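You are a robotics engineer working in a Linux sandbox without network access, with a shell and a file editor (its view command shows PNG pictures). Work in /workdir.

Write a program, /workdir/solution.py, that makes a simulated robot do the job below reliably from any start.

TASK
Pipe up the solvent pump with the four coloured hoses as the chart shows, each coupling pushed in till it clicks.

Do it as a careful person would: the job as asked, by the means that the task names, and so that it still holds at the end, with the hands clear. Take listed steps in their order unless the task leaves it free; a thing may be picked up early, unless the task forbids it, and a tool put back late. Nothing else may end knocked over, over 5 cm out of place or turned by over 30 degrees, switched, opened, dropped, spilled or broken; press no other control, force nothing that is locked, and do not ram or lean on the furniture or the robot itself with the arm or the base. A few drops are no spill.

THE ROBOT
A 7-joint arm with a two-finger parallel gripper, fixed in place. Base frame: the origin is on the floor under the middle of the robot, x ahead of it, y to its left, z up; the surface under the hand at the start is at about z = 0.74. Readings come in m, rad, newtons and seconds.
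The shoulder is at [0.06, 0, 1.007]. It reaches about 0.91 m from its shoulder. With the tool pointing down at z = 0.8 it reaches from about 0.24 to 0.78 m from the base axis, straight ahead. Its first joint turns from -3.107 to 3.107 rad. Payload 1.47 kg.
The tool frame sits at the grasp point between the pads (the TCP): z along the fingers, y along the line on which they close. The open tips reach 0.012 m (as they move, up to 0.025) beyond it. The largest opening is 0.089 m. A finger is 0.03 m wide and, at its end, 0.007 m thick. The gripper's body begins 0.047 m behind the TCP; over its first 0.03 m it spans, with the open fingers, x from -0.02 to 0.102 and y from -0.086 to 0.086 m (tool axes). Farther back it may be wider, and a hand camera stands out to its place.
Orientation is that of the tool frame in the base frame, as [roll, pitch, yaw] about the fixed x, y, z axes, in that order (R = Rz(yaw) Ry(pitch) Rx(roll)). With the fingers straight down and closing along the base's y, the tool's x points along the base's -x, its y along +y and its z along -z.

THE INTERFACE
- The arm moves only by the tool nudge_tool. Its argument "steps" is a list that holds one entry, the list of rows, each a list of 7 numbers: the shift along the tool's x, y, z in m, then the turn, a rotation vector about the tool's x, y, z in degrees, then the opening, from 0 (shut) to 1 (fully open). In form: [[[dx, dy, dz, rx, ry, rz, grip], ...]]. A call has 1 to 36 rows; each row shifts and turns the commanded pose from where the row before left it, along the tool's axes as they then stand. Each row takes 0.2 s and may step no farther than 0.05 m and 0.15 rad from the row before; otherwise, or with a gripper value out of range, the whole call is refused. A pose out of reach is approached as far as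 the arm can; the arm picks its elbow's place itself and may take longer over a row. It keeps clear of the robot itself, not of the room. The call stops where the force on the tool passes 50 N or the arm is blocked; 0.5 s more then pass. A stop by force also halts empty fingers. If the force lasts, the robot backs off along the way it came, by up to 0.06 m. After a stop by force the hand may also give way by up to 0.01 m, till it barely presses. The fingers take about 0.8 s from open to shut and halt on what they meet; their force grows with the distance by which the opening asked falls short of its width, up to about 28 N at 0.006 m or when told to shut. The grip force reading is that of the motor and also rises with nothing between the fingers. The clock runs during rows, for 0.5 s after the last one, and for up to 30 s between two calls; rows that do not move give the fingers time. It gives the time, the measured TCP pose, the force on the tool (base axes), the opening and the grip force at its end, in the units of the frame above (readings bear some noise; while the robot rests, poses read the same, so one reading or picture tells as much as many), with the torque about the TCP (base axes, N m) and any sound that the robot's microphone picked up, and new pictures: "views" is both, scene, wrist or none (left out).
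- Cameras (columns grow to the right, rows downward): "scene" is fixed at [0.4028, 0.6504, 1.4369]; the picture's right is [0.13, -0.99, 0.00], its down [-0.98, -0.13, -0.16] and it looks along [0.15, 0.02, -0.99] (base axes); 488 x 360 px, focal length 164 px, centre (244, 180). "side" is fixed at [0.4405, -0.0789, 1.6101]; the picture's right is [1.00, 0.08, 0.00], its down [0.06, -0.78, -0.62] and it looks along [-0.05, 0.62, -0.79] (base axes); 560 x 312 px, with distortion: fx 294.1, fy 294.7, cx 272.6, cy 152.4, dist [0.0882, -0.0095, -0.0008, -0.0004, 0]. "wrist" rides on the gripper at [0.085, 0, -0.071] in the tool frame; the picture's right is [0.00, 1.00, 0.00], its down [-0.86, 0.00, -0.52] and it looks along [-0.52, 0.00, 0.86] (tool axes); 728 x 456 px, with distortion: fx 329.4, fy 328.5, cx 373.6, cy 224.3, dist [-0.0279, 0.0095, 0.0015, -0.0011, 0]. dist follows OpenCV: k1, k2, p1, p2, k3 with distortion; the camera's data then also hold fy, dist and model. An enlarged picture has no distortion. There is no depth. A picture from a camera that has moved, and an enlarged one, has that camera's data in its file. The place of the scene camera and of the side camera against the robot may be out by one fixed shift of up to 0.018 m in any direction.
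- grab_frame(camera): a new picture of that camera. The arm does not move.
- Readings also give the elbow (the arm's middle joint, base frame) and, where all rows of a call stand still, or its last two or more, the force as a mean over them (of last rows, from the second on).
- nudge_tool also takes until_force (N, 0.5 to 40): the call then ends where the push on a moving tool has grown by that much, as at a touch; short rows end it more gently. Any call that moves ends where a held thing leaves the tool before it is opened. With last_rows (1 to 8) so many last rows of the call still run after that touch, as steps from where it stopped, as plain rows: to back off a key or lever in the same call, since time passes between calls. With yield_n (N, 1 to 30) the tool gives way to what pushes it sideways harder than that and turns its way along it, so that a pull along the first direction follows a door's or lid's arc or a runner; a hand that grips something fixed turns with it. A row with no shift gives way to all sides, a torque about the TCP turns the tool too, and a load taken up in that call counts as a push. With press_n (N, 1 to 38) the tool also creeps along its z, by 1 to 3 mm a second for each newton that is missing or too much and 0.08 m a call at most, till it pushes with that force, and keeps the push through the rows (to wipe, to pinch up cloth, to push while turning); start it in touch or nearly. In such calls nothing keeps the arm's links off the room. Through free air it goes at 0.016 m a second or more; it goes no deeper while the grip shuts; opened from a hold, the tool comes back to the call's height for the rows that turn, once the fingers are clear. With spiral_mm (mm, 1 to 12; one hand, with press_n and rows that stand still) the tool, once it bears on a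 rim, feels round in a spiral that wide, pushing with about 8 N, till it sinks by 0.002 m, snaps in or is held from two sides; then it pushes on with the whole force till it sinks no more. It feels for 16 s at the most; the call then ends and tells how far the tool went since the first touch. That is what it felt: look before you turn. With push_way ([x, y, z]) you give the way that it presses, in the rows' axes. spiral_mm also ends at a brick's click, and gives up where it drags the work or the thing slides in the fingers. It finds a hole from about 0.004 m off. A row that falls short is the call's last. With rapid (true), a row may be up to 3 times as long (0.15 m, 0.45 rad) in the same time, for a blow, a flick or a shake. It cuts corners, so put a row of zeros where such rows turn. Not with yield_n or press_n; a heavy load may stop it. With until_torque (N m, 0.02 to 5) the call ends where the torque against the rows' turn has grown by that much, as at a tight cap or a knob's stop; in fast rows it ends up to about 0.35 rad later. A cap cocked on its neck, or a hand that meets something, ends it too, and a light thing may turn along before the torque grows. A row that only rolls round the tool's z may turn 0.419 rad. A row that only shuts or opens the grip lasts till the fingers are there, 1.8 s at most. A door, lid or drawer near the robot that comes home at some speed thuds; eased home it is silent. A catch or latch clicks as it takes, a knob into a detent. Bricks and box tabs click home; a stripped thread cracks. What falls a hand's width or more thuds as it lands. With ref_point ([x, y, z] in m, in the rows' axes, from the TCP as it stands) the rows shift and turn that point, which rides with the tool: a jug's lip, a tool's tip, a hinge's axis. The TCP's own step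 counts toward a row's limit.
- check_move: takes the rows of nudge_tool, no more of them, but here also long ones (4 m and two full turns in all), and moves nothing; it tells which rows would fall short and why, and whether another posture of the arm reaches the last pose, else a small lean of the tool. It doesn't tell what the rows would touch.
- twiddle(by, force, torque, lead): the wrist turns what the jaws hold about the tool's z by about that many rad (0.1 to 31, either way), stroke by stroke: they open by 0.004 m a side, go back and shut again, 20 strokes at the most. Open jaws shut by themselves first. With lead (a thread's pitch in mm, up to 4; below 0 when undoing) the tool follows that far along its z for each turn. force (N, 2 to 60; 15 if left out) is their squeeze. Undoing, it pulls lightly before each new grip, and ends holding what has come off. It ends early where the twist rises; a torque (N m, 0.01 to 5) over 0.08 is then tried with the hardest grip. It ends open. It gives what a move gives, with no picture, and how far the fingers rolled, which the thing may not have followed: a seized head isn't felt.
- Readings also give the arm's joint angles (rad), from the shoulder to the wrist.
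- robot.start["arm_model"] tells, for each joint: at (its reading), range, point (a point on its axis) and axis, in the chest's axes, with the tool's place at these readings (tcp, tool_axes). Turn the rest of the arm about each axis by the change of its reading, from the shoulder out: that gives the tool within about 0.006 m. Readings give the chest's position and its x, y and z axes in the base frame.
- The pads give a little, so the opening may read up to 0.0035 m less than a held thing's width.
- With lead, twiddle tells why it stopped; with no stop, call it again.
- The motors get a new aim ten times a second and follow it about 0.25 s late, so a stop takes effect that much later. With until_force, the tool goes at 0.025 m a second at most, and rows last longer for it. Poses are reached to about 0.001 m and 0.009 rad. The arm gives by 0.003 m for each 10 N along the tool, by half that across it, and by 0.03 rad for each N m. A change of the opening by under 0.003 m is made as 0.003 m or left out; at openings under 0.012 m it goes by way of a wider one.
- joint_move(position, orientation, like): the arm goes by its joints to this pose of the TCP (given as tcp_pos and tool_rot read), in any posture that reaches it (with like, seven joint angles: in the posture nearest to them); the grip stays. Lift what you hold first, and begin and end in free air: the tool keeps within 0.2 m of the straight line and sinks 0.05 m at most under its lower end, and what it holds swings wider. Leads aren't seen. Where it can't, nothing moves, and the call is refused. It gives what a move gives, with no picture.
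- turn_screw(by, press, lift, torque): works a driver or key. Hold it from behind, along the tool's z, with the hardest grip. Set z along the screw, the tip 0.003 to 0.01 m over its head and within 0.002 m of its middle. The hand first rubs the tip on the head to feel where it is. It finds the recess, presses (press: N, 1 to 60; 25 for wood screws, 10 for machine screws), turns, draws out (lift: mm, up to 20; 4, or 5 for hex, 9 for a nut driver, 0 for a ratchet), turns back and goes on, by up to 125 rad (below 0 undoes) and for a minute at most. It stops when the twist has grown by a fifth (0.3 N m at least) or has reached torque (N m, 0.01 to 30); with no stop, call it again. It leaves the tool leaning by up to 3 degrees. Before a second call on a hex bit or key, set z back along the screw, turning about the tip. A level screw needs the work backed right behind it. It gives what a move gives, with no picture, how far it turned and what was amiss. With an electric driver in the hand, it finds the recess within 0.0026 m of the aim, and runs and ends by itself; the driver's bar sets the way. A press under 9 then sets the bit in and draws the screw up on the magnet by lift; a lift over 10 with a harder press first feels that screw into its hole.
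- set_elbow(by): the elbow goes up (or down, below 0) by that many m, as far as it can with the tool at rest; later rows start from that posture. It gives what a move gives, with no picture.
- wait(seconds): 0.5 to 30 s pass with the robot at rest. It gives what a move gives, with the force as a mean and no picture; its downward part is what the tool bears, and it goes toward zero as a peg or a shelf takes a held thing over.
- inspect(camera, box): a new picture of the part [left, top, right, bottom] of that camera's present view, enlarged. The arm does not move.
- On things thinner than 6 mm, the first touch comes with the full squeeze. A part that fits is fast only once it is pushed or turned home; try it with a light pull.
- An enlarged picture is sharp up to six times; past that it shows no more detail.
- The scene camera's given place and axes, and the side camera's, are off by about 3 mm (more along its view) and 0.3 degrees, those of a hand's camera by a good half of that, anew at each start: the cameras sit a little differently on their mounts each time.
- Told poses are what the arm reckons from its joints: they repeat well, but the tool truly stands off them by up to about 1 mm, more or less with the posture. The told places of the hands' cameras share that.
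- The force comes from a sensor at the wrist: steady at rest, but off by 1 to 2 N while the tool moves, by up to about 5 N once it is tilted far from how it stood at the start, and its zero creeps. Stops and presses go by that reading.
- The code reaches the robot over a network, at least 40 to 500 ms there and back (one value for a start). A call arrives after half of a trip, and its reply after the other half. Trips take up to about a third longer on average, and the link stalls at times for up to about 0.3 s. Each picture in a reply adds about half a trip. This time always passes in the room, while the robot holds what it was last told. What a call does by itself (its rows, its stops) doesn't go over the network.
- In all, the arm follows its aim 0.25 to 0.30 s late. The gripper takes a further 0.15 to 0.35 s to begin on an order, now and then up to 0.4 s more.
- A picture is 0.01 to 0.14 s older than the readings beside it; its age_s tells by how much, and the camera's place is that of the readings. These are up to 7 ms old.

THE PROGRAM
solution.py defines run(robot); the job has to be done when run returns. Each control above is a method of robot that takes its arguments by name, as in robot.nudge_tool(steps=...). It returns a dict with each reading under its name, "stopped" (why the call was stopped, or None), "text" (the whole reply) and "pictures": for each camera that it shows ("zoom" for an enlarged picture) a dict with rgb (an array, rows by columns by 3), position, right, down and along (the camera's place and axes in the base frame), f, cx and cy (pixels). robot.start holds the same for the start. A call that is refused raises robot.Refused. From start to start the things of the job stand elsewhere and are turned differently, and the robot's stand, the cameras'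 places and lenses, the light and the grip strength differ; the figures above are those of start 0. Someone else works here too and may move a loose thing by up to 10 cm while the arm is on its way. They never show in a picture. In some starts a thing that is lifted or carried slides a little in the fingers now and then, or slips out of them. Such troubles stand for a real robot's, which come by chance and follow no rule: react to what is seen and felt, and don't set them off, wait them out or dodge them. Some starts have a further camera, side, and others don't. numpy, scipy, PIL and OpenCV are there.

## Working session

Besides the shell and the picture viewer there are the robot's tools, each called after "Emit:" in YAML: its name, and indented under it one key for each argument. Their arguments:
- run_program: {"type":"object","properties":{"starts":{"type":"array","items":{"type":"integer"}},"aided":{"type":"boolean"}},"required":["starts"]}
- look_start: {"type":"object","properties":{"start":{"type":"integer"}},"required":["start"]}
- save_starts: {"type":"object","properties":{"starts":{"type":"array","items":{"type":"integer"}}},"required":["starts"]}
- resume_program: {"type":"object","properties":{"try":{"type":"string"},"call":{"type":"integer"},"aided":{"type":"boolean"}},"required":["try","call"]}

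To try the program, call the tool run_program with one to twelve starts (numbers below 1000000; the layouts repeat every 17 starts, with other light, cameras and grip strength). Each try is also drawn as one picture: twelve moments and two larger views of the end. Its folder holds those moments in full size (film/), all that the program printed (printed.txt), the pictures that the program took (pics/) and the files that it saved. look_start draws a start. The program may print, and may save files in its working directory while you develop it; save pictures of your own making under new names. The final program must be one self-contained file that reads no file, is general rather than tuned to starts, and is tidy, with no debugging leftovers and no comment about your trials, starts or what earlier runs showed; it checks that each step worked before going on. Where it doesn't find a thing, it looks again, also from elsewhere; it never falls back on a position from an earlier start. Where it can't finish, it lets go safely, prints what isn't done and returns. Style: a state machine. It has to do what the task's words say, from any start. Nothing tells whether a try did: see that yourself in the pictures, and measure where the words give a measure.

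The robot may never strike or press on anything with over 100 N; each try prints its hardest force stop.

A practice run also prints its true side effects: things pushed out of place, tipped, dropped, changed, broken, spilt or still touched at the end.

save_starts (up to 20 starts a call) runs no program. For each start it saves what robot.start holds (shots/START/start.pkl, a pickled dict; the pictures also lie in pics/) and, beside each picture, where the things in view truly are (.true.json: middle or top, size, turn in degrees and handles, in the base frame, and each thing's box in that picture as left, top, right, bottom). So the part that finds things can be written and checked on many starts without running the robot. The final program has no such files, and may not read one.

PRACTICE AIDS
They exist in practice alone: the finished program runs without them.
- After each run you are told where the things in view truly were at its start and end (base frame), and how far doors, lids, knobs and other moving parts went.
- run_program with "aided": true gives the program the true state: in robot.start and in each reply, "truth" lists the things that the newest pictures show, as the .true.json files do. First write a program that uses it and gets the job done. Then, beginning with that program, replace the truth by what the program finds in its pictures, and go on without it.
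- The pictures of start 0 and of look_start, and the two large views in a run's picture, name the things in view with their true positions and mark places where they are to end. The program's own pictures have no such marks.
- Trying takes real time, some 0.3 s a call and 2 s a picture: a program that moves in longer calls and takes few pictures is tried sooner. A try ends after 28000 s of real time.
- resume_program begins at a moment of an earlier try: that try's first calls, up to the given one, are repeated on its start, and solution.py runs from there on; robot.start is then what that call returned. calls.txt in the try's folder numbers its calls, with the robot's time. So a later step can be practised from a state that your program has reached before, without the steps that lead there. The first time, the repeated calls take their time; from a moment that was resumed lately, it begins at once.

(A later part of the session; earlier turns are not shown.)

Emit:
run_program:
  starts: [247,264,281,134,135,107,108,109,110,113,115,116]

```text
start 247: the program ran to its end; ended at 2221 s after 941 calls; force stops 1, the hardest at 99 N; side effects: none; picture: runs/027_start247/film.png
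truly, at the start (base frame, m): green hose middle [0.372, 0.08, 0.745]; green coupling middle [0.418, 0.174, 0.748], turned -55.0 degrees; green coupling middle [0.476, 0.088, 0.747], turned -56.0 degrees; red hose middle [0.319, 0.074, 0.743]; red coupling middle [0.414, 0.117, 0.747], turned -97.0 degrees; red coupling middle [0.404, 0.014, 0.747], turned -95.0 degrees; blue hose middle [0.356, -0.072, 0.743]; blue coupling middle [0.454, -0.035, 0.747], turned -99.0 degrees; blue coupling middle [0.438, -0.137, 0.747], turned -98.0 degrees; yellow hose middle [0.568, -0.178, 0.805]; yellow coupling middle [0.597, -0.144, 0.75], turned -95.0 degrees; yellow coupling middle [0.578, -0.256, 0.748], turned -94.0 degrees
truly, at the end (base frame, m): green hose middle [0.406, 0.043, 0.756]; green coupling middle [0.488, 0.128, 0.77], turned -89.0 degrees; green coupling middle [0.488, -0.047, 0.77], turned -91.0 degrees; red hose middle [0.398, -0.196, 0.756]; red coupling middle [0.488, -0.155, 0.77], turned -90.0 degrees; red coupling middle [0.488, -0.235, 0.77], turned -90.0 degrees; blue hose middle [0.411, 0.11, 0.76]; blue coupling middle [0.488, 0.215, 0.77], turned -89.0 degrees; blue coupling middle [0.488, 0.005, 0.77], turned -90.0 degrees; yellow hose middle [0.432, -0.014, 0.772]; yellow coupling middle [0.488, 0.076, 0.77], turned -42.0 degrees; yellow coupling middle [0.488, -0.103, 0.77], turned 89.0 degrees
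All four hoses are connected.

start 264: the program ran to its end; ended at 2179 s after 963 calls; force stops 0; side effects: sl yellow a on the floor; sl yellow b on the floor; picture: runs/027_start264/film.png
truly, at the start (base frame, m): green hose middle [0.372, 0.08, 0.745]; green coupling middle [0.418, 0.174, 0.748], turned -55.0 degrees; green coupling middle [0.476, 0.088, 0.747], turned -56.0 degrees; red hose middle [0.319, 0.074, 0.743]; red coupling middle [0.414, 0.117, 0.747], turned -97.0 degrees; red coupling middle [0.404, 0.014, 0.747], turned -95.0 degrees; blue hose middle [0.356, -0.072, 0.743]; blue coupling middle [0.454, -0.035, 0.747], turned -99.0 degrees; blue coupling middle [0.438, -0.137, 0.747], turned -98.0 degrees; yellow hose middle [0.568, -0.178, 0.805]; yellow coupling middle [0.597, -0.144, 0.75], turned -95.0 degrees; yellow coupling middle [0.578, -0.256, 0.748], turned -94.0 degrees; spares carton middle [0.725, -0.41, 0.975], turned -93.0 degrees; spares carton middle [0.725, -0.482, 0.975], turned -90.0 degrees; stock jar middle [0.725, -0.41, 1.242], turned -99.0 degrees; stock jar middle [0.725, -0.482, 1.242], turned -90.0 degrees
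truly, at the end (base frame, m): green hose middle [0.405, 0.041, 0.756]; green coupling middle [0.488, 0.128, 0.77], turned -89.0 degrees; green coupling middle [0.488, -0.046, 0.77], turned -92.0 degrees; red hose middle [0.398, -0.196, 0.756]; red coupling middle [0.488, -0.155, 0.77], turned -90.0 degrees; red coupling middle [0.488, -0.235, 0.77], turned -90.0 degrees; blue hose middle [0.412, 0.111, 0.76]; blue coupling middle [0.488, 0.215, 0.77], turned -90.0 degrees; blue coupling middle [0.488, 0.005, 0.77], turned -91.0 degrees; yellow hose middle [0.199, -0.558, 0.016]; yellow coupling middle [0.257, -0.673, 0.01], turned 172.0 degrees; spares carton middle [0.725, -0.41, 0.975], turned -93.0 degrees; spares carton middle [0.725, -0.482, 0.975], turned -90.0 degrees
Not connected: DRAIN, B IN

start 281: the program ran to its end; ended at 2389 s after 1116 calls; force stops 0; side effects: none; picture: runs/027_start281/film.png
truly, at the start (base frame, m): green hose middle [0.372, 0.08, 0.745]; green coupling middle [0.418, 0.174, 0.748], turned -55.0 degrees; green coupling middle [0.476, 0.088, 0.747], turned -56.0 degrees; red hose middle [0.319, 0.074, 0.743]; red coupling middle [0.414, 0.117, 0.747], turned -97.0 degrees; red coupling middle [0.404, 0.014, 0.747], turned -95.0 degrees; blue hose middle [0.356, -0.072, 0.743]; blue coupling middle [0.454, -0.035, 0.747], turned -99.0 degrees; blue coupling middle [0.438, -0.137, 0.747], turned -98.0 degrees; yellow hose middle [0.568, -0.178, 0.805]; yellow coupling middle [0.597, -0.144, 0.75], turned -95.0 degrees; yellow coupling middle [0.578, -0.256, 0.748], turned -94.0 degrees
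truly, at the end (base frame, m): green hose middle [0.406, 0.042, 0.754]; green coupling middle [0.488, 0.128, 0.77], turned -90.0 degrees; green coupling middle [0.488, -0.047, 0.77], turned -91.0 degrees; red hose middle [0.398, -0.197, 0.757]; red coupling middle [0.488, -0.155, 0.77], turned -90.0 degrees; red coupling middle [0.488, -0.235, 0.77], turned -90.0 degrees; blue hose middle [0.411, 0.111, 0.759]; blue coupling middle [0.488, 0.215, 0.77], turned -89.0 degrees; blue coupling middle [0.488, 0.006, 0.77], turned -93.0 degrees; yellow hose middle [0.472, -0.05, 0.774]; yellow coupling middle [0.488, -0.103, 0.769], turned -84.0 degrees; yellow coupling middle [0.488, 0.075, 0.77], turned 93.0 degrees
All four hoses are connected.

start 134: the program ran to its end; ended at 1133 s after 501 calls; force stops 0; side effects: none; picture: runs/027_start134/film.png
truly, at the start (base frame, m): green hose middle [0.626, 0.367, 0.743]; green coupling middle [0.717, 0.418, 0.747], turned -90.0 degrees; green coupling middle [0.717, 0.315, 0.747], turned -90.0 degrees; red hose middle [0.517, 0.302, 0.743]; red coupling middle [0.602, 0.363, 0.748], turned -85.0 degrees; red coupling middle [0.613, 0.258, 0.747], turned -85.0 degrees; blue hose middle [0.511, 0.065, 0.743]; blue coupling middle [0.58, 0.14, 0.747], turned -71.0 degrees; blue coupling middle [0.614, 0.049, 0.747], turned -71.0 degrees; yellow hose middle [0.522, -0.045, 0.743]; yellow coupling middle [0.625, -0.016, 0.747], turned -104.0 degrees; yellow coupling middle [0.595, -0.118, 0.747], turned -103.0 degrees
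truly, at the end (base frame, m): green hose middle [0.556, 0.19, 0.756]; green coupling middle [0.638, 0.278, 0.77], turned -89.0 degrees; green coupling middle [0.638, 0.103, 0.77], turned -90.0 degrees; red hose middle [0.547, -0.045, 0.757]; red coupling middle [0.638, -0.005, 0.77], turned -90.0 degrees; red coupling middle [0.637, -0.085, 0.77], turned -90.0 degrees; blue hose middle [0.562, 0.26, 0.76]; blue coupling middle [0.638, 0.365, 0.77], turned -89.0 degrees; blue coupling middle [0.638, 0.155, 0.77], turned -91.0 degrees; yellow hose middle [0.555, 0.137, 0.761]; yellow coupling middle [0.638, 0.226, 0.77], turned -90.0 degrees; yellow coupling middle [0.638, 0.047, 0.77], turned -90.0 degrees
All four hoses are connected.

start 135: the program ran to its end; ended at 1108 s after 527 calls; force stops 0; side effects: none; picture: runs/027_start135/film.png
truly, at the start (base frame, m): green hose middle [0.525, 0.318, 0.743]; green coupling middle [0.603, 0.389, 0.747], turned -78.0 degrees; green coupling middle [0.625, 0.287, 0.747], turned -78.0 degrees; red hose middle [0.504, 0.152, 0.745]; red coupling middle [0.587, 0.224, 0.747], turned -75.0 degrees; red coupling middle [0.598, 0.123, 0.748], turned -75.0 degrees; blue hose middle [0.477, 0.052, 0.746]; blue coupling middle [0.575, 0.061, 0.747], turned -117.0 degrees; blue coupling middle [0.545, -0.028, 0.747], turned -112.0 degrees; yellow hose middle [0.483, -0.101, 0.743]; yellow coupling middle [0.585, -0.077, 0.747], turned -107.0 degrees; yellow coupling middle [0.555, -0.177, 0.747], turned -107.0 degrees
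truly, at the end (base frame, m): green hose middle [0.556, 0.141, 0.757]; green coupling middle [0.638, 0.228, 0.77], turned -90.0 degrees; green coupling middle [0.638, 0.053, 0.77], turned -90.0 degrees; red hose middle [0.548, -0.093, 0.761]; red coupling middle [0.638, -0.135, 0.77], turned 90.0 degrees; red coupling middle [0.638, -0.055, 0.77], turned 90.0 degrees; blue hose middle [0.563, 0.211, 0.755]; blue coupling middle [0.638, 0.315, 0.77], turned -89.0 degrees; blue coupling middle [0.638, 0.105, 0.77], turned -91.0 degrees; yellow hose middle [0.556, 0.086, 0.755]; yellow coupling middle [0.638, 0.175, 0.77], turned -87.0 degrees; yellow coupling middle [0.638, -0.003, 0.77], turned -91.0 degrees
All four hoses are connected.

start 107: the program ran to its end; ended at 1172 s after 465 calls; force stops 0; side effects: none; picture: runs/027_start107/film.png
truly, at the start (base frame, m): green hose middle [0.382, 0.312, 0.743]; green coupling middle [0.474, 0.363, 0.747], turned -91.0 degrees; green coupling middle [0.472, 0.259, 0.747], turned -91.0 degrees; red hose middle [0.403, 0.162, 0.743]; red coupling middle [0.496, 0.21, 0.747], turned -93.0 degrees; red coupling middle [0.491, 0.106, 0.747], turned -93.0 degrees; blue hose middle [0.471, 0.037, 0.743]; blue coupling middle [0.564, 0.086, 0.747], turned -92.0 degrees; blue coupling middle [0.56, -0.018, 0.747], turned -92.0 degrees; yellow hose middle [0.452, -0.087, 0.743]; yellow coupling middle [0.556, -0.074, 0.747], turned -113.0 degrees; yellow coupling middle [0.516, -0.17, 0.747], turned -113.0 degrees
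truly, at the end (base frame, m): green hose middle [0.505, 0.141, 0.761]; green coupling middle [0.588, 0.228, 0.77], turned -90.0 degrees; green coupling middle [0.588, 0.053, 0.77], turned -90.0 degrees; red hose middle [0.499, -0.094, 0.755]; red coupling middle [0.588, -0.055, 0.77], turned -90.0 degrees; red coupling middle [0.588, -0.135, 0.77], turned -90.0 degrees; blue hose middle [0.512, 0.211, 0.757]; blue coupling middle [0.588, 0.315, 0.77], turned -89.0 degrees; blue coupling middle [0.588, 0.105, 0.77], turned -91.0 degrees; yellow hose middle [0.506, 0.087, 0.758]; yellow coupling middle [0.588, 0.176, 0.77], turned -89.0 degrees; yellow coupling middle [0.588, -0.003, 0.77], turned -90.0 degrees
All four hoses are connected.

start 108: the program ran to its end; ended at 1043 s after 515 calls; force stops 0; side effects: none; picture: runs/027_start108/film.png
truly, at the start (base frame, m): green hose middle [0.569, 0.282, 0.743]; green coupling middle [0.67, 0.309, 0.747], turned -105.0 degrees; green coupling middle [0.643, 0.208, 0.747], turned -105.0 degrees; red hose middle [0.573, -0.025, 0.743]; red coupling middle [0.676, 0.019, 0.747], turned -93.0 degrees; red coupling middle [0.648, -0.093, 0.747], turned -99.0 degrees; blue hose middle [0.571, -0.006, 0.745]; blue coupling middle [0.624, 0.074, 0.747], turned -68.0 degrees; blue coupling middle [0.677, 0.0, 0.747], turned -60.0 degrees; yellow hose middle [0.572, -0.313, 0.743]; yellow coupling middle [0.62, -0.22, 0.747], turned -57.0 degrees; yellow coupling middle [0.676, -0.307, 0.747], turned -57.0 degrees
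truly, at the end (base frame, m): green hose middle [0.605, 0.041, 0.758]; green coupling middle [0.688, 0.128, 0.77], turned -89.0 degrees; green coupling middle [0.688, -0.047, 0.77], turned -90.0 degrees; red hose middle [0.598, -0.195, 0.756]; red coupling middle [0.688, -0.155, 0.77], turned -90.0 degrees; red coupling middle [0.688, -0.235, 0.77], turned -90.0 degrees; blue hose middle [0.611, 0.112, 0.757]; blue coupling middle [0.688, 0.215, 0.77], turned -89.0 degrees; blue coupling middle [0.687, 0.006, 0.769], turned -93.0 degrees; yellow hose middle [0.605, -0.014, 0.759]; yellow coupling middle [0.687, 0.076, 0.77], turned -90.0 degrees; yellow coupling middle [0.688, -0.103, 0.77], turned -90.0 degrees
All four hoses are connected.

start 109: the program ran to its end; ended at 980 s after 480 calls; force stops 0; side effects: none; picture: runs/027_start109/film.png
truly, at the start (base frame, m): green hose middle [0.366, 0.29, 0.743]; green coupling middle [0.461, 0.333, 0.747], turned -95.0 degrees; green coupling middle [0.452, 0.229, 0.747], turned -95.0 degrees; red hose middle [0.372, 0.144, 0.743]; red coupling middle [0.476, 0.161, 0.747], turned -111.0 degrees; red coupling middle [0.439, 0.064, 0.747], turned -110.0 degrees; blue hose middle [0.354, -0.026, 0.743]; blue coupling middle [0.451, 0.011, 0.747], turned -99.0 degrees; blue coupling middle [0.436, -0.092, 0.747], turned -99.0 degrees; yellow hose middle [0.353, -0.247, 0.743]; yellow coupling middle [0.404, -0.156, 0.747], turned -59.0 degrees; yellow coupling middle [0.458, -0.245, 0.747], turned -59.0 degrees; spares carton middle [0.725, -0.36, 0.975], turned -93.0 degrees; stock jar middle [0.725, -0.36, 1.242], turned -99.0 degrees; spares carton middle [0.725, -0.432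, 0.975], turned -90.0 degrees
truly, at the end (base frame, m): green hose middle [0.405, 0.092, 0.756]; green coupling middle [0.488, 0.178, 0.77], turned -90.0 degrees; green coupling middle [0.488, 0.004, 0.769], turned -92.0 degrees; red hose middle [0.395, -0.149, 0.766]; red coupling middle [0.488, -0.105, 0.771], turned -89.0 degrees; red coupling middle [0.488, -0.185, 0.771], turned -90.0 degrees; blue hose middle [0.412, 0.161, 0.756]; blue coupling middle [0.488, 0.265, 0.77], turned -89.0 degrees; blue coupling middle [0.488, 0.056, 0.77], turned -92.0 degrees; yellow hose middle [0.406, 0.036, 0.759]; yellow coupling middle [0.488, 0.126, 0.77], turned -89.0 degrees; yellow coupling middle [0.488, -0.053, 0.77], turned -90.0 degrees
All four hoses are connected.

start 110: the program ran to its end; ended at 879 s after 433 calls; force stops 0; side effects: none; picture: runs/027_start110/film.png
truly, at the start (base frame, m): green hose middle [0.373, 0.331, 0.743]; green coupling middle [0.469, 0.373, 0.747], turned -96.0 degrees; green coupling middle [0.457, 0.269, 0.747], turned -96.0 degrees; red hose middle [0.451, 0.082, 0.743]; red coupling middle [0.537, 0.143, 0.747], turned -84.0 degrees; red coupling middle [0.545, 0.039, 0.747], turned -85.0 degrees; blue hose middle [0.439, 0.129, 0.745]; blue coupling middle [0.528, 0.175, 0.747], turned -92.0 degrees; blue coupling middle [0.532, 0.091, 0.747], turned -82.0 degrees; yellow hose middle [0.417, -0.152, 0.743]; yellow coupling middle [0.504, -0.093, 0.747], turned -86.0 degrees; yellow coupling middle [0.512, -0.197, 0.747], turned -86.0 degrees
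truly, at the end (base frame, m): green hose middle [0.505, 0.141, 0.759]; green coupling middle [0.588, 0.228, 0.77], turned -90.0 degrees; green coupling middle [0.588, 0.053, 0.77], turned -90.0 degrees; red hose middle [0.498, -0.095, 0.758]; red coupling middle [0.588, -0.055, 0.77], turned -90.0 degrees; red coupling middle [0.588, -0.135, 0.77], turned -90.0 degrees; blue hose middle [0.513, 0.21, 0.754]; blue coupling middle [0.588, 0.315, 0.77], turned -89.0 degrees; blue coupling middle [0.588, 0.105, 0.77], turned -91.0 degrees; yellow hose middle [0.506, 0.088, 0.756]; yellow coupling middle [0.588, 0.176, 0.77], turned -90.0 degrees; yellow coupling middle [0.588, -0.003, 0.77], turned -91.0 degrees
All four hoses are connected.

start 113: the program ran to its end; ended at 394 s after 196 calls; force stops 0; side effects: none; picture: runs/027_start113/film.png
truly, at the start (base frame, m): green hose middle [0.245, 0.182, 0.742]; green coupling middle [0.255, 0.289, 0.748], turned -34.0 degrees; green coupling middle [0.339, 0.222, 0.747], turned -34.0 degrees; red hose middle [0.272, 0.313, 0.743]; red coupling middle [0.318, 0.407, 0.747], turned -56.0 degrees; red coupling middle [0.376, 0.321, 0.747], turned -56.0 degrees; blue hose middle [0.524, 0.057, 0.743]; blue coupling middle [0.564, 0.154, 0.747], turned -52.0 degrees; blue coupling middle [0.628, 0.071, 0.747], turned -52.0 degrees; yellow hose middle [0.564, -0.005, 0.745]; yellow coupling middle [0.597, 0.093, 0.747], turned -49.0 degrees; yellow coupling middle [0.667, 0.016, 0.747], turned -49.0 degrees
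truly, at the end (base frame, m): green hose middle [0.3, 0.15, 0.743]; green coupling middle [0.268, 0.26, 0.752], turned -14.0 degrees; green coupling middle [0.412, 0.194, 0.753], turned -42.0 degrees; red hose middle [0.272, 0.313, 0.743]; red coupling middle [0.318, 0.407, 0.747], turned -56.0 degrees; red coupling middle [0.376, 0.321, 0.747], turned -56.0 degrees; blue hose middle [0.524, 0.057, 0.743]; blue coupling middle [0.564, 0.154, 0.747], turned -52.0 degrees; blue coupling middle [0.628, 0.071, 0.747], turned -52.0 degrees; yellow hose middle [0.439, 0.207, 0.754]; yellow coupling middle [0.433, 0.328, 0.77], turned -45.0 degrees; yellow coupling middle [0.56, 0.202, 0.769], turned -45.0 degrees
Not connected: SOLVENT, FILL, A IN, A OUT, B OUT, WASTE

start 115: the program ran to its end; ended at 1212 s after 563 calls; force stops 0; side effects: none; picture: runs/027_start115/film.png
truly, at the start (base frame, m): green hose middle [0.419, 0.326, 0.743]; green coupling middle [0.522, 0.348, 0.747], turned -108.0 degrees; green coupling middle [0.49, 0.249, 0.747], turned -108.0 degrees; red hose middle [0.461, 0.081, 0.743]; red coupling middle [0.524, 0.165, 0.747], turned -67.0 degrees; red coupling middle [0.565, 0.069, 0.747], turned -67.0 degrees; blue hose middle [0.421, -0.145, 0.748]; blue coupling middle [0.497, -0.076, 0.748], turned -79.0 degrees; blue coupling middle [0.522, -0.179, 0.748], turned -81.0 degrees; yellow hose middle [0.419, -0.134, 0.743]; yellow coupling middle [0.528, -0.139, 0.747], turned -120.0 degrees; yellow coupling middle [0.462, -0.227, 0.747], turned -122.0 degrees; spares carton middle [0.825, -0.36, 0.975], turned -93.0 degrees
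truly, at the end (base frame, m): green hose middle [0.506, 0.091, 0.756]; green coupling middle [0.588, 0.178, 0.77], turned -89.0 degrees; green coupling middle [0.588, 0.003, 0.77], turned -91.0 degrees; red hose middle [0.497, -0.145, 0.757]; red coupling middle [0.587, -0.105, 0.77], turned -90.0 degrees; red coupling middle [0.588, -0.185, 0.77], turned -90.0 degrees; blue hose middle [0.511, 0.16, 0.762]; blue coupling middle [0.588, 0.265, 0.77], turned -90.0 degrees; blue coupling middle [0.588, 0.055, 0.77], turned -91.0 degrees; yellow hose middle [0.506, 0.037, 0.758]; yellow coupling middle [0.588, 0.126, 0.77], turned -89.0 degrees; yellow coupling middle [0.588, -0.053, 0.77], turned -91.0 degrees
All four hoses are connected.

start 116: the program ran to its end; ended at 964 s after 445 calls; force stops 0; side effects: none; picture: runs/027_start116/film.png
truly, at the start (base frame, m): green hose middle [0.407, 0.373, 0.743]; green coupling middle [0.49, 0.436, 0.747], turned -83.0 degrees; green coupling middle [0.503, 0.332, 0.747], turned -83.0 degrees; red hose middle [0.383, 0.145, 0.744]; red coupling middle [0.487, 0.172, 0.747], turned -104.0 degrees; red coupling middle [0.453, 0.068, 0.748], turned -108.0 degrees; blue hose middle [0.441, 0.037, 0.743]; blue coupling middle [0.508, 0.118, 0.747], turned -69.0 degrees; blue coupling middle [0.545, 0.02, 0.747], turned -69.0 degrees; yellow hose middle [0.408, -0.097, 0.743]; yellow coupling middle [0.499, -0.045, 0.747], turned -90.0 degrees; yellow coupling middle [0.499, -0.149, 0.747], turned -90.0 degrees
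truly, at the end (base frame, m): green hose middle [0.506, 0.191, 0.755]; green coupling middle [0.588, 0.278, 0.77], turned -89.0 degrees; green coupling middle [0.588, 0.103, 0.77], turned -91.0 degrees; red hose middle [0.498, -0.046, 0.755]; red coupling middle [0.588, -0.005, 0.77], turned -90.0 degrees; red coupling middle [0.588, -0.085, 0.769], turned -90.0 degrees; blue hose middle [0.511, 0.26, 0.761]; blue coupling middle [0.588, 0.365, 0.77], turned -89.0 degrees; blue coupling middle [0.588, 0.155, 0.77], turned -90.0 degrees; yellow hose middle [0.506, 0.137, 0.757]; yellow coupling middle [0.588, 0.226, 0.77], turned -89.0 degrees; yellow coupling middle [0.588, 0.047, 0.77], turned -91.0 degrees
All four hoses are connected.
```

```bash
cd /workdir && ls parts && wc -l parts/*.py && python3 sm.py runs/027_start113 runs/027_start264 runs/027_start247 | cut -c1-220 | head -250
```

```text
p0_head.py
p1_view.py
p2a_ports.py
p2b_hoses.py
p3_arm.py
p3b_room.py
p3c_plan.py
p4_job.py
   45 parts/p0_head.py
  154 parts/p1_view.py
  126 parts/p2a_ports.py
  204 parts/p2b_hoses.py
  179 parts/p3_arm.py
   43 parts/p3b_room.py
  214 parts/p3c_plan.py
  534 parts/p4_job.py
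 1499 total
== runs/027_start113
#1@31 grasp yellow[-67,-300,8]h-2p3>5 z26.3 OK16N
#2@87 grasp yellow[-82,33,9]h29p1>2 z26.1 OK14N
#3@138 grasp red[-37,222,10]h-13p4>6 z60.4 FAIL sh [1. 1.] open 0.0321
#4@167 grasp green[-153,78,10]h12p0>4 z26.4 !180:1N(0: the arm was blocked (arm near ) !181:1N(: the arm was blocked (arm near t) carry->let_go <thud> !183:1N(: the arm was blocked (arm near t) !184:1N(: the arm was bloc
== runs/027_start264
#1@34
#2@54 fetch yellow o4.0 z130.6 [74,-159,132]>[-130,-130]
#3@96 grasp yellow[-118,-139,8]h-25p0>5 z34.2 FAIL sh [0.92 0.81] open 0.0216
#4@129 grasp red[-84,127,8]h-6p2>6 z26.3 OK15N
#5@184 grasp red[-79,-271,7]h-27p1>7 z26.0 OK15N
#6@228 grasp green[-74,106,7]h24p1>4 z26.5 OK16N
#7@278 grasp green[-63,99,7]h27p1>1 z25.6 OK16N
#8@327 fetch yellow o4.4 z49.0 [-145,-55,51]>[-205,-20]
#9@362 grasp yellow[-169,-40,14]h0p-34>5 z34.2 no9Nd-2.8 no10Nd-2.8 no9Nd-2.9 OK15N
#10@424 pull yellow o4.0 z88.3 [-66,-17,89]>[-117,-44] !436:3N !438:4N !440:5N !442:8N <pop>
#11@458 fetch blue o4.8 z25.6 [-187,-91,25]>[-195,130]
#12@492 grasp yellow[-101,-100,9]h12p-6>2 z28.8 OK14N
#13@541 pull yellow o4.0 z66.5 [-81,162,68]>[-144,-12]
#14@581 pull yellow o2.4 z42.0 [-137,66,43]>[-165,-8] !593:4N
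#15@607 pull yellow o4.0 z46.4 [-143,95,48]>[-184,-18] !617:6N
#16@631 pull yellow o4.0 z39.9 [-133,119,41]>[-204,-48] !646:6N
#17@664 pull yellow o4.4 z78.6 [-135,112,80]>[-136,-45] !679:3N !681:4N <pop> <thud, thud, thud>
#18@700
#19@717 fetch yellow fetch blue o4.4 z25.8 [-176,159,25]>[-205,-20]
#20@768 grasp blue[-67,-88,8]h-4p2>3 z25.8 OK15N
#21@821 grasp blue[-132,162,7]h51p-0>0 z26.2 OK13N
#22@865 fetch yellow survey yellow
#23@905 fetch yellow survey yellow
#24@935 fetch yellow finish yellow
== runs/027_start247
#1@28
#2@45 fetch yellow o4.5 z130.6 [75,-156,131]>[-130,-130]
#3@82 grasp yellow[-130,-86,9]h19p-1>2 !99:4N z34.1 FAIL sh [0.75 0.78] open 0.0269
#4@119 grasp yellow[-157,-148,9]h-32p-1>5 z26.4 OK13N
#5@175 pull yellow[-65,41,9]h18p5 !179:4N o0.0 z31.5 [-52,46,29]>[-115,101] MISS
#6@205 pull yellow o4.0 z62.1 [-79,20,62]>[-62,50] !213:3N
#7@237 pull yellow o4.0 z70.9 [-72,12,72]>[-69,56] !249:4N
#8@267 pull yellow[-66,-27,12]h-5p-24 o4.0 z77.9 [-66,2,79]>[-69,49] !276:6N
#9@300 pull yellow[-69,-31,12]h-10p-23 o4.0 z79.8 [-65,-12,81]>[-61,28] !308:6N
#10@324 shove yellow[-17,-92,29]h-4p8>5 !351:1N(: the force on the tool passed it) <pop> no0Nd9.7
#11@369 grasp green[-82,184,8]h36p-4>1 z27.2 OK14N
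#12@425 grasp green[-80,13,8]h-28p-3>4 z26.0 OK15N
#13@474 grasp red[-132,-24,8]h-35p-0>7 z26.1 OK16N
#14@522 pull red[-189,-129,11]h61p5 o4.5 z26.2 [-210,-177,25]>[-183,-127]
#15@557 grasp red[-159,-79,9]h68p-1>6 z27.2 OK13N
#16@608 grasp yellow[-142,-123,19]h-150p28>2 z74.6 FAIL sh [0.94 0.75] open 0.0272
#17@632 fetch blue o20.3 z117.4 [-190,-96,25]>[-205,120] MISS
#18@656 grasp yellow[-142,-123,20]h-154p32>2 z75.7 FAIL sh [1.   0.94] open 0.0216
#19@682 fetch yellow !692:4N o4.5 z30.4 [-113,-87,27]>[-205,120]
#20@725 grasp blue[-58,-110,8]h-41p1>0 z26.6 OK12N
#21@785 grasp blue[-87,82,9]h-33p-9>3 z28.4 OK14N
#22@841 grasp yellow[-209,70,17]h-82p-40>5 z36.0 OK15N
#23@892 grasp yellow[-124,-45,9]h-10p0>2 z30.5 OK13N
#24@934
```

```bash
cd /workdir && cat parts/p0_head.py parts/p3_arm.py parts/p3b_room.py
```

```text
"""Pipe up the solvent pump with four coloured hoses, as its chart shows.

The wrist camera finds the row of ports and the loose couplings. Each coupling is
taken by its sleeve, measured in the fingers, set into its port, pushed until it
snaps and tried with a light pull. A state machine (class Job) runs these steps.

Lengths are in metres, angles in radians, forces in newtons.
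"""
from collections import Counter, namedtuple
from copy import copy
from itertools import combinations, permutations, product

import cv2
import numpy as np
from scipy.ndimage import gaussian_filter1d, map_coordinates
from scipy.optimize import least_squares
from scipy.sparse.csgraph import dijkstra
from scipy.spatial import cKDTree
from scipy.spatial.transform import Rotation

UP = np.array([0.0, 0.0, 1.0])


def heading_vector(heading, pitch=0.0):
    """Unit vector with that compass heading, rising by pitch."""
    return np.array([np.cos(heading) * np.cos(pitch), np.sin(heading) * np.cos(pitch), np.sin(pitch)])


def wrap(angle):
    return (angle + np.pi) % (2 * np.pi) - np.pi


def turn(vector):
    return Rotation.from_rotvec(vector).as_matrix()


def turn_between(start, end):
    """Rotation vector, in base axes, that takes one orientation to another."""
    return Rotation.from_matrix(end @ start.T).as_rotvec()


def hand(heading, tilt=0.0):
    """Tool axes with the fingers down and the camera trailing; tilt swings the fingertips ahead."""
    return turn(heading * UP) @ turn([0.0, -tilt, 0.0]) @ np.diag([-1.0, 1.0, -1.0])


# ---------------------------------------------------------------------------- the arm

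FULL_OPENING = 0.0887
LEAST_REACH = 0.29


class Kinematics:
    """The arm's chain, for choosing a posture that keeps every joint off its limits."""

    def __init__(self, start):
        model = start["arm_model"]
        chest, axes = np.array(start["chest position"]), np.array(start["chest axes"])
        self.zero = np.array(model["at"])
        self.low, self.high = np.array(model["range"]).T
        # with the upper arm sunk below level, the forearm comes too near the robot's own stand
        self.low[1], self.high[1] = -1.65, 1.65
        self.points = chest + np.array(model["point"]) @ axes
        self.axes = np.array(model["axis"]) @ axes
        self.axes /= np.linalg.norm(self.axes, axis=1, keepdims=True)
        self.tcp = chest + np.array(model["tcp"]) @ axes
        self.tool = Rotation.from_matrix((np.array(model["tool_axes"]) @ axes).T).as_matrix()

    def forward(self, joints):
        """The tool's position and axes, and the Jacobian."""
        turns = Rotation.from_rotvec(self.axes * (joints - self.zero)[:, None]).as_matrix()
        rot, shift, points, axes = np.eye(3), np.zeros(3), [], []
        for point, axis, own in zip(self.points, self.axes, turns):
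            points.append(rot @ point + shift)
            axes.append(rot @ axis)
            rot = rot @ own
            shift = points[-1] - rot @ point
        position, axes = rot @ self.tcp + shift, np.array(axes)
        return position, rot @ self.tool, np.vstack([np.cross(axes, position - np.array(points)).T, axes.T])

    def solve(self, joints, position, rot, rounds=30):
        """Joint angles near the given ones that reach the pose, limits aside; None if out of reach."""
        joints = joints.copy()
        for _ in range(rounds):
            at, axes, jacobian = self.forward(joints)
            error = np.r_[position - at, turn_between(axes, rot)]
            if np.abs(error).max() < 5e-4:
                return joints
            step = jacobian.T @ np.linalg.solve(jacobian @ jacobian.T + 1e-4 * np.eye(6), error)
            joints += step * min(1.0, 0.4 / np.abs(step).max())
        return None

    def shifted(self, joints, position):
        """Joint angles near the given ones that bring the tool to the position, whichever way it then points."""
        for _ in range(6):
            at, _, jacobian = self.forward(joints)
            joints = np.clip(joints + np.linalg.pinv(jacobian[:3], 0.05) @ (position - at), self.low, self.high)
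        return joints

    def within_reach(self, position, rot):
        """That pose, moved away from the robot or towards it as far as the arm's reach demands."""
        outward = position * [1, 1, 0] / np.linalg.norm(position[:2])
        position = position + max(0.0, LEAST_REACH - position @ outward) * outward
        while position @ outward > 0.45 and next(self.postures(position + 0.02 * outward, rot), None) is None:
            position = position - 0.02 * outward
        return position, rot

    def margin(self, joints, poses):
        """The least distance from a joint limit while the tool goes through the poses."""
        least = np.minimum(joints - self.low, self.high - joints).min()
        for (p0, r0), (p1, r1) in zip(poses, poses[1:]):
            swing = turn_between(r0, r1)
            count = int(max(np.linalg.norm(p1 - p0) / 0.08, np.linalg.norm(swing) / 0.5)) + 1
            for share in np.arange(1, count + 1) / count:
                joints = self.solve(joints, p0 + share * (p1 - p0), turn(share * swing) @ r0, 12)
                if joints is None:
                    return -np.inf
                least = min(least, np.minimum(joints - self.low, self.high - joints).min())
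        return least

    def postures(self, position, rot):
        """Postures that reach the pose, from the elbow upright to the elbow swung out."""
        bearing = np.arctan2(position[1], position[0] - self.points[0][0])
        for lean, swing in [(0.2, 0.0), (0.4, 0.7), (0.7, 1.0), (1.0, 1.2), (1.3, 1.3)]:
            for side in (1, -1) if swing else (1,):
                seed = np.array([bearing + side * swing, lean, -side * swing * 1.4, 2.0, side * lean * swing, 0.9, 0.0])
                seed[6] = wrap(np.dot(turn_between(self.forward(seed)[1], rot), rot[:, 2]))
                joints = self.solve(seed, position, rot)
                if joints is not None:
                    joints[6] = wrap(joints[6])
                    yield joints

    def best_posture(self, poses):
        """(margin, joints) for going through the poses."""
        best = (-np.inf, None)
        for joints in self.postures(*poses[0]):
            if best[0] > 0.2:
                break
            margin = self.margin(joints, poses)
            if margin > best[0]:
                best = (margin, joints)
        return best


class Arm:
    """Moves the tool to poses in the base frame and keeps the latest readings."""

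    def __init__(self, robot):
        self.robot = robot
        self.chain = Kinematics(robot.start)
        self.sounds = Counter()
        self.take(robot.start)
        self.aim, self.aim_rot = self.position, self.rot
        self.grip = min(1.0, self.opening / FULL_OPENING)

    def take(self, reply):
        self.reply = reply
        self.position = np.array(reply["tcp_pos"], float)
        self.rot = Rotation.from_euler("xyz", reply["tool_rot"]).as_matrix()
        self.force = np.array(reply.get("mean force", reply["wrist_force"]), float)
        self.opening = float(reply["opening"])
        self.joints = np.array(reply["joint angles"], float)
        self.sounds.update(sound for sound in ("snap", "pop") if sound in str(reply.get("heard")))

    def move(self, *poses, opening=None, step=0.04, rest=0, loaded=False, **options):
        """Go in straight lines through the poses (position, axes). True if the last one was reached.

        With loaded, the tool is expected to give way, and its aim is not reset to where it stands.
        """
        if opening is not None:
            self.grip = float(np.clip(opening / FULL_OPENING, 0.0, 1.0))
        rows, position, rot = [], self.aim, self.aim_rot
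        for goal, goal_rot in poses:
            swing = turn_between(rot, goal_rot)
            count = int(max(np.linalg.norm(goal - position) / step, np.linalg.norm(swing) / 0.13)) + 1
            for _ in range(count):
                rows.append([*(rot.T @ (goal - position) / count), *np.degrees(rot.T @ swing / count), self.grip])
                rot = turn(swing / count) @ rot
            position, rot = np.array(goal, float), goal_rot
        rows += [[0.0] * 6 + [self.grip]] * rest
        for first in range(0, len(rows), 36):
            self.take(self.robot.nudge_tool(steps=[np.array(rows[first:first + 36]).tolist()], **options))
            if self.reply["stopped"]:
                break
        self.aim, self.aim_rot = position, rot
        astray = (np.linalg.norm(self.position - position) > 0.003
                  or np.linalg.norm(turn_between(self.rot, rot)) > 0.025)
        if self.reply["stopped"] or (astray and not loaded):
            self.aim, self.aim_rot = self.position, self.rot
            return False
        return True

    def set_opening(self, opening, loaded=False):
        self.move(opening=opening, rest=3, loaded=loaded)

    def venture(self, poses, force):
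        """Take what is held through the poses by feel. If it catches, go back the same way and return False."""
        way = [(self.aim, self.aim_rot)]
        for pose in poses:
            self.move(pose, step=0.02, until_force=force)
            if self.reply["stopped"]:
                if self.opening > 0.0008:
                    self.move(*way[:0:-1], (way[0][0] + 0.003 * UP, way[0][1]), step=0.02, until_force=5)
                return False
            way.append(pose)
        return True

    def change_posture(self, joints):
        """Go by the joints to that posture, in short steps that keep the tool near the straight line."""
        chain, start, origin = self.chain, self.joints, self.position
        goal = chain.forward(joints)[0]
        count = int(np.abs(joints - start)[:6].max() / 0.8) + 1
        for share in np.arange(1, count + 1) / count:
            like = chain.shifted(start + share * (joints - start), origin + share * (goal - origin))
            position, rot, _ = chain.forward(like)
            try:
                self.take(self.robot.joint_move(position=position.tolist(), like=like.tolist(),
                                                orientation=Rotation.from_matrix(rot).as_euler("xyz").tolist()))
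            except self.robot.Refused:
                return False
            self.aim, self.aim_rot = self.position, self.rot
            if self.reply["stopped"]:
                return False
        return True
# ---------------------------------------------------------------------------- room for the hand

TIP = 0.025
FINGER_HALF_WIDTH = 0.015
# how far a finger stands out beyond its pad, by height above the fingertip
FINGER_HEIGHTS, FINGER_BULGE = [0.0, 0.016, 0.017, 0.045, 0.065], [0.008, 0.008, 0.013, 0.018, 0.036]
BLOCK_HEIGHT = 0.066
# the port blocks, the pump and the two bottles, as boxes in the row's axes
APPARATUS = np.array([[[0.0, -0.269, -0.1], [0.052, 0.269, BLOCK_HEIGHT]], [[0.11, -0.19, -0.1], [0.3, 0.19, 0.115]],
                      [[0.098, -0.27, -0.1], [0.3, -0.19, 0.17]], [[0.098, 0.19, -0.1], [0.3, 0.27, 0.17]]])


def finger_corners(opening, side):
    """Corners of one finger and its linkage, in tool axes."""
    tip = 0.012 + (TIP - 0.012) * np.sqrt(max(0.0, 1 - (opening / FULL_OPENING) ** 2))
    return np.array([[x, side * (opening / 2 + y), tip - height] for height, bulge in zip(FINGER_HEIGHTS, FINGER_BULGE)
                     for x in (-FINGER_HALF_WIDTH, FINGER_HALF_WIDTH) for y in (0.0, bulge)])


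def finger_room(position, rot, opening, balls):
    """The gap between the balls and all that the fingers sweep in coming down and closing.

    The fingers come down by feel, so they may graze what lies under their tips, and their backs may brush a hose.
    """
    x, y, z = ((balls[:, :3] - position) @ rot).T
    rooms = []
    for bulge in (np.interp(TIP - z + 0.5 * balls[:, 3], FINGER_HEIGHTS, FINGER_BULGE), FINGER_BULGE[0] - 0.002):
        gaps = np.array([np.abs(x) - FINGER_HALF_WIDTH, np.abs(y) - opening / 2 - bulge, z - TIP + 0.002])
        rooms.append(np.linalg.norm(np.maximum(gaps, 0), axis=0) + np.minimum(gaps.max(axis=0), 0) - balls[:, 3])
    brushing = np.minimum(np.maximum(rooms[0], 0.002 + 0.25 * rooms[0]), rooms[1])
    return np.where(balls[:, 3] > HOSE_RADIUS, rooms[0], brushing).min(initial=0.02)


def apparatus_room(row, position, rot, opening):
    """The gap between the hand and the apparatus."""
    heights = np.arange(0.0, 0.072, 0.003)[:, None]
    finger = np.stack(np.broadcast_arrays(np.linspace(-FINGER_HALF_WIDTH, FINGER_HALF_WIDTH, 7), opening / 2
                                          + np.interp(heights, FINGER_HEIGHTS, FINGER_BULGE), TIP - heights), axis=2)
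    knuckles = np.mgrid[-0.015:0.016:0.01, -0.063:0.064:0.0105, -0.03:0:1].reshape(3, -1).T
    body = np.mgrid[-0.02:0.103:0.02, -0.07:0.071:0.02, -0.047:0:1].reshape(3, -1).T
    points = np.vstack([finger.reshape(-1, 3), finger.reshape(-1, 3) * [1, -1, 1], knuckles, body])
    points = row.to_row(position + points @ rot.T)
    return min(np.maximum(low - points, points - high).max(axis=1).min() for low, high in APPARATUS)
```

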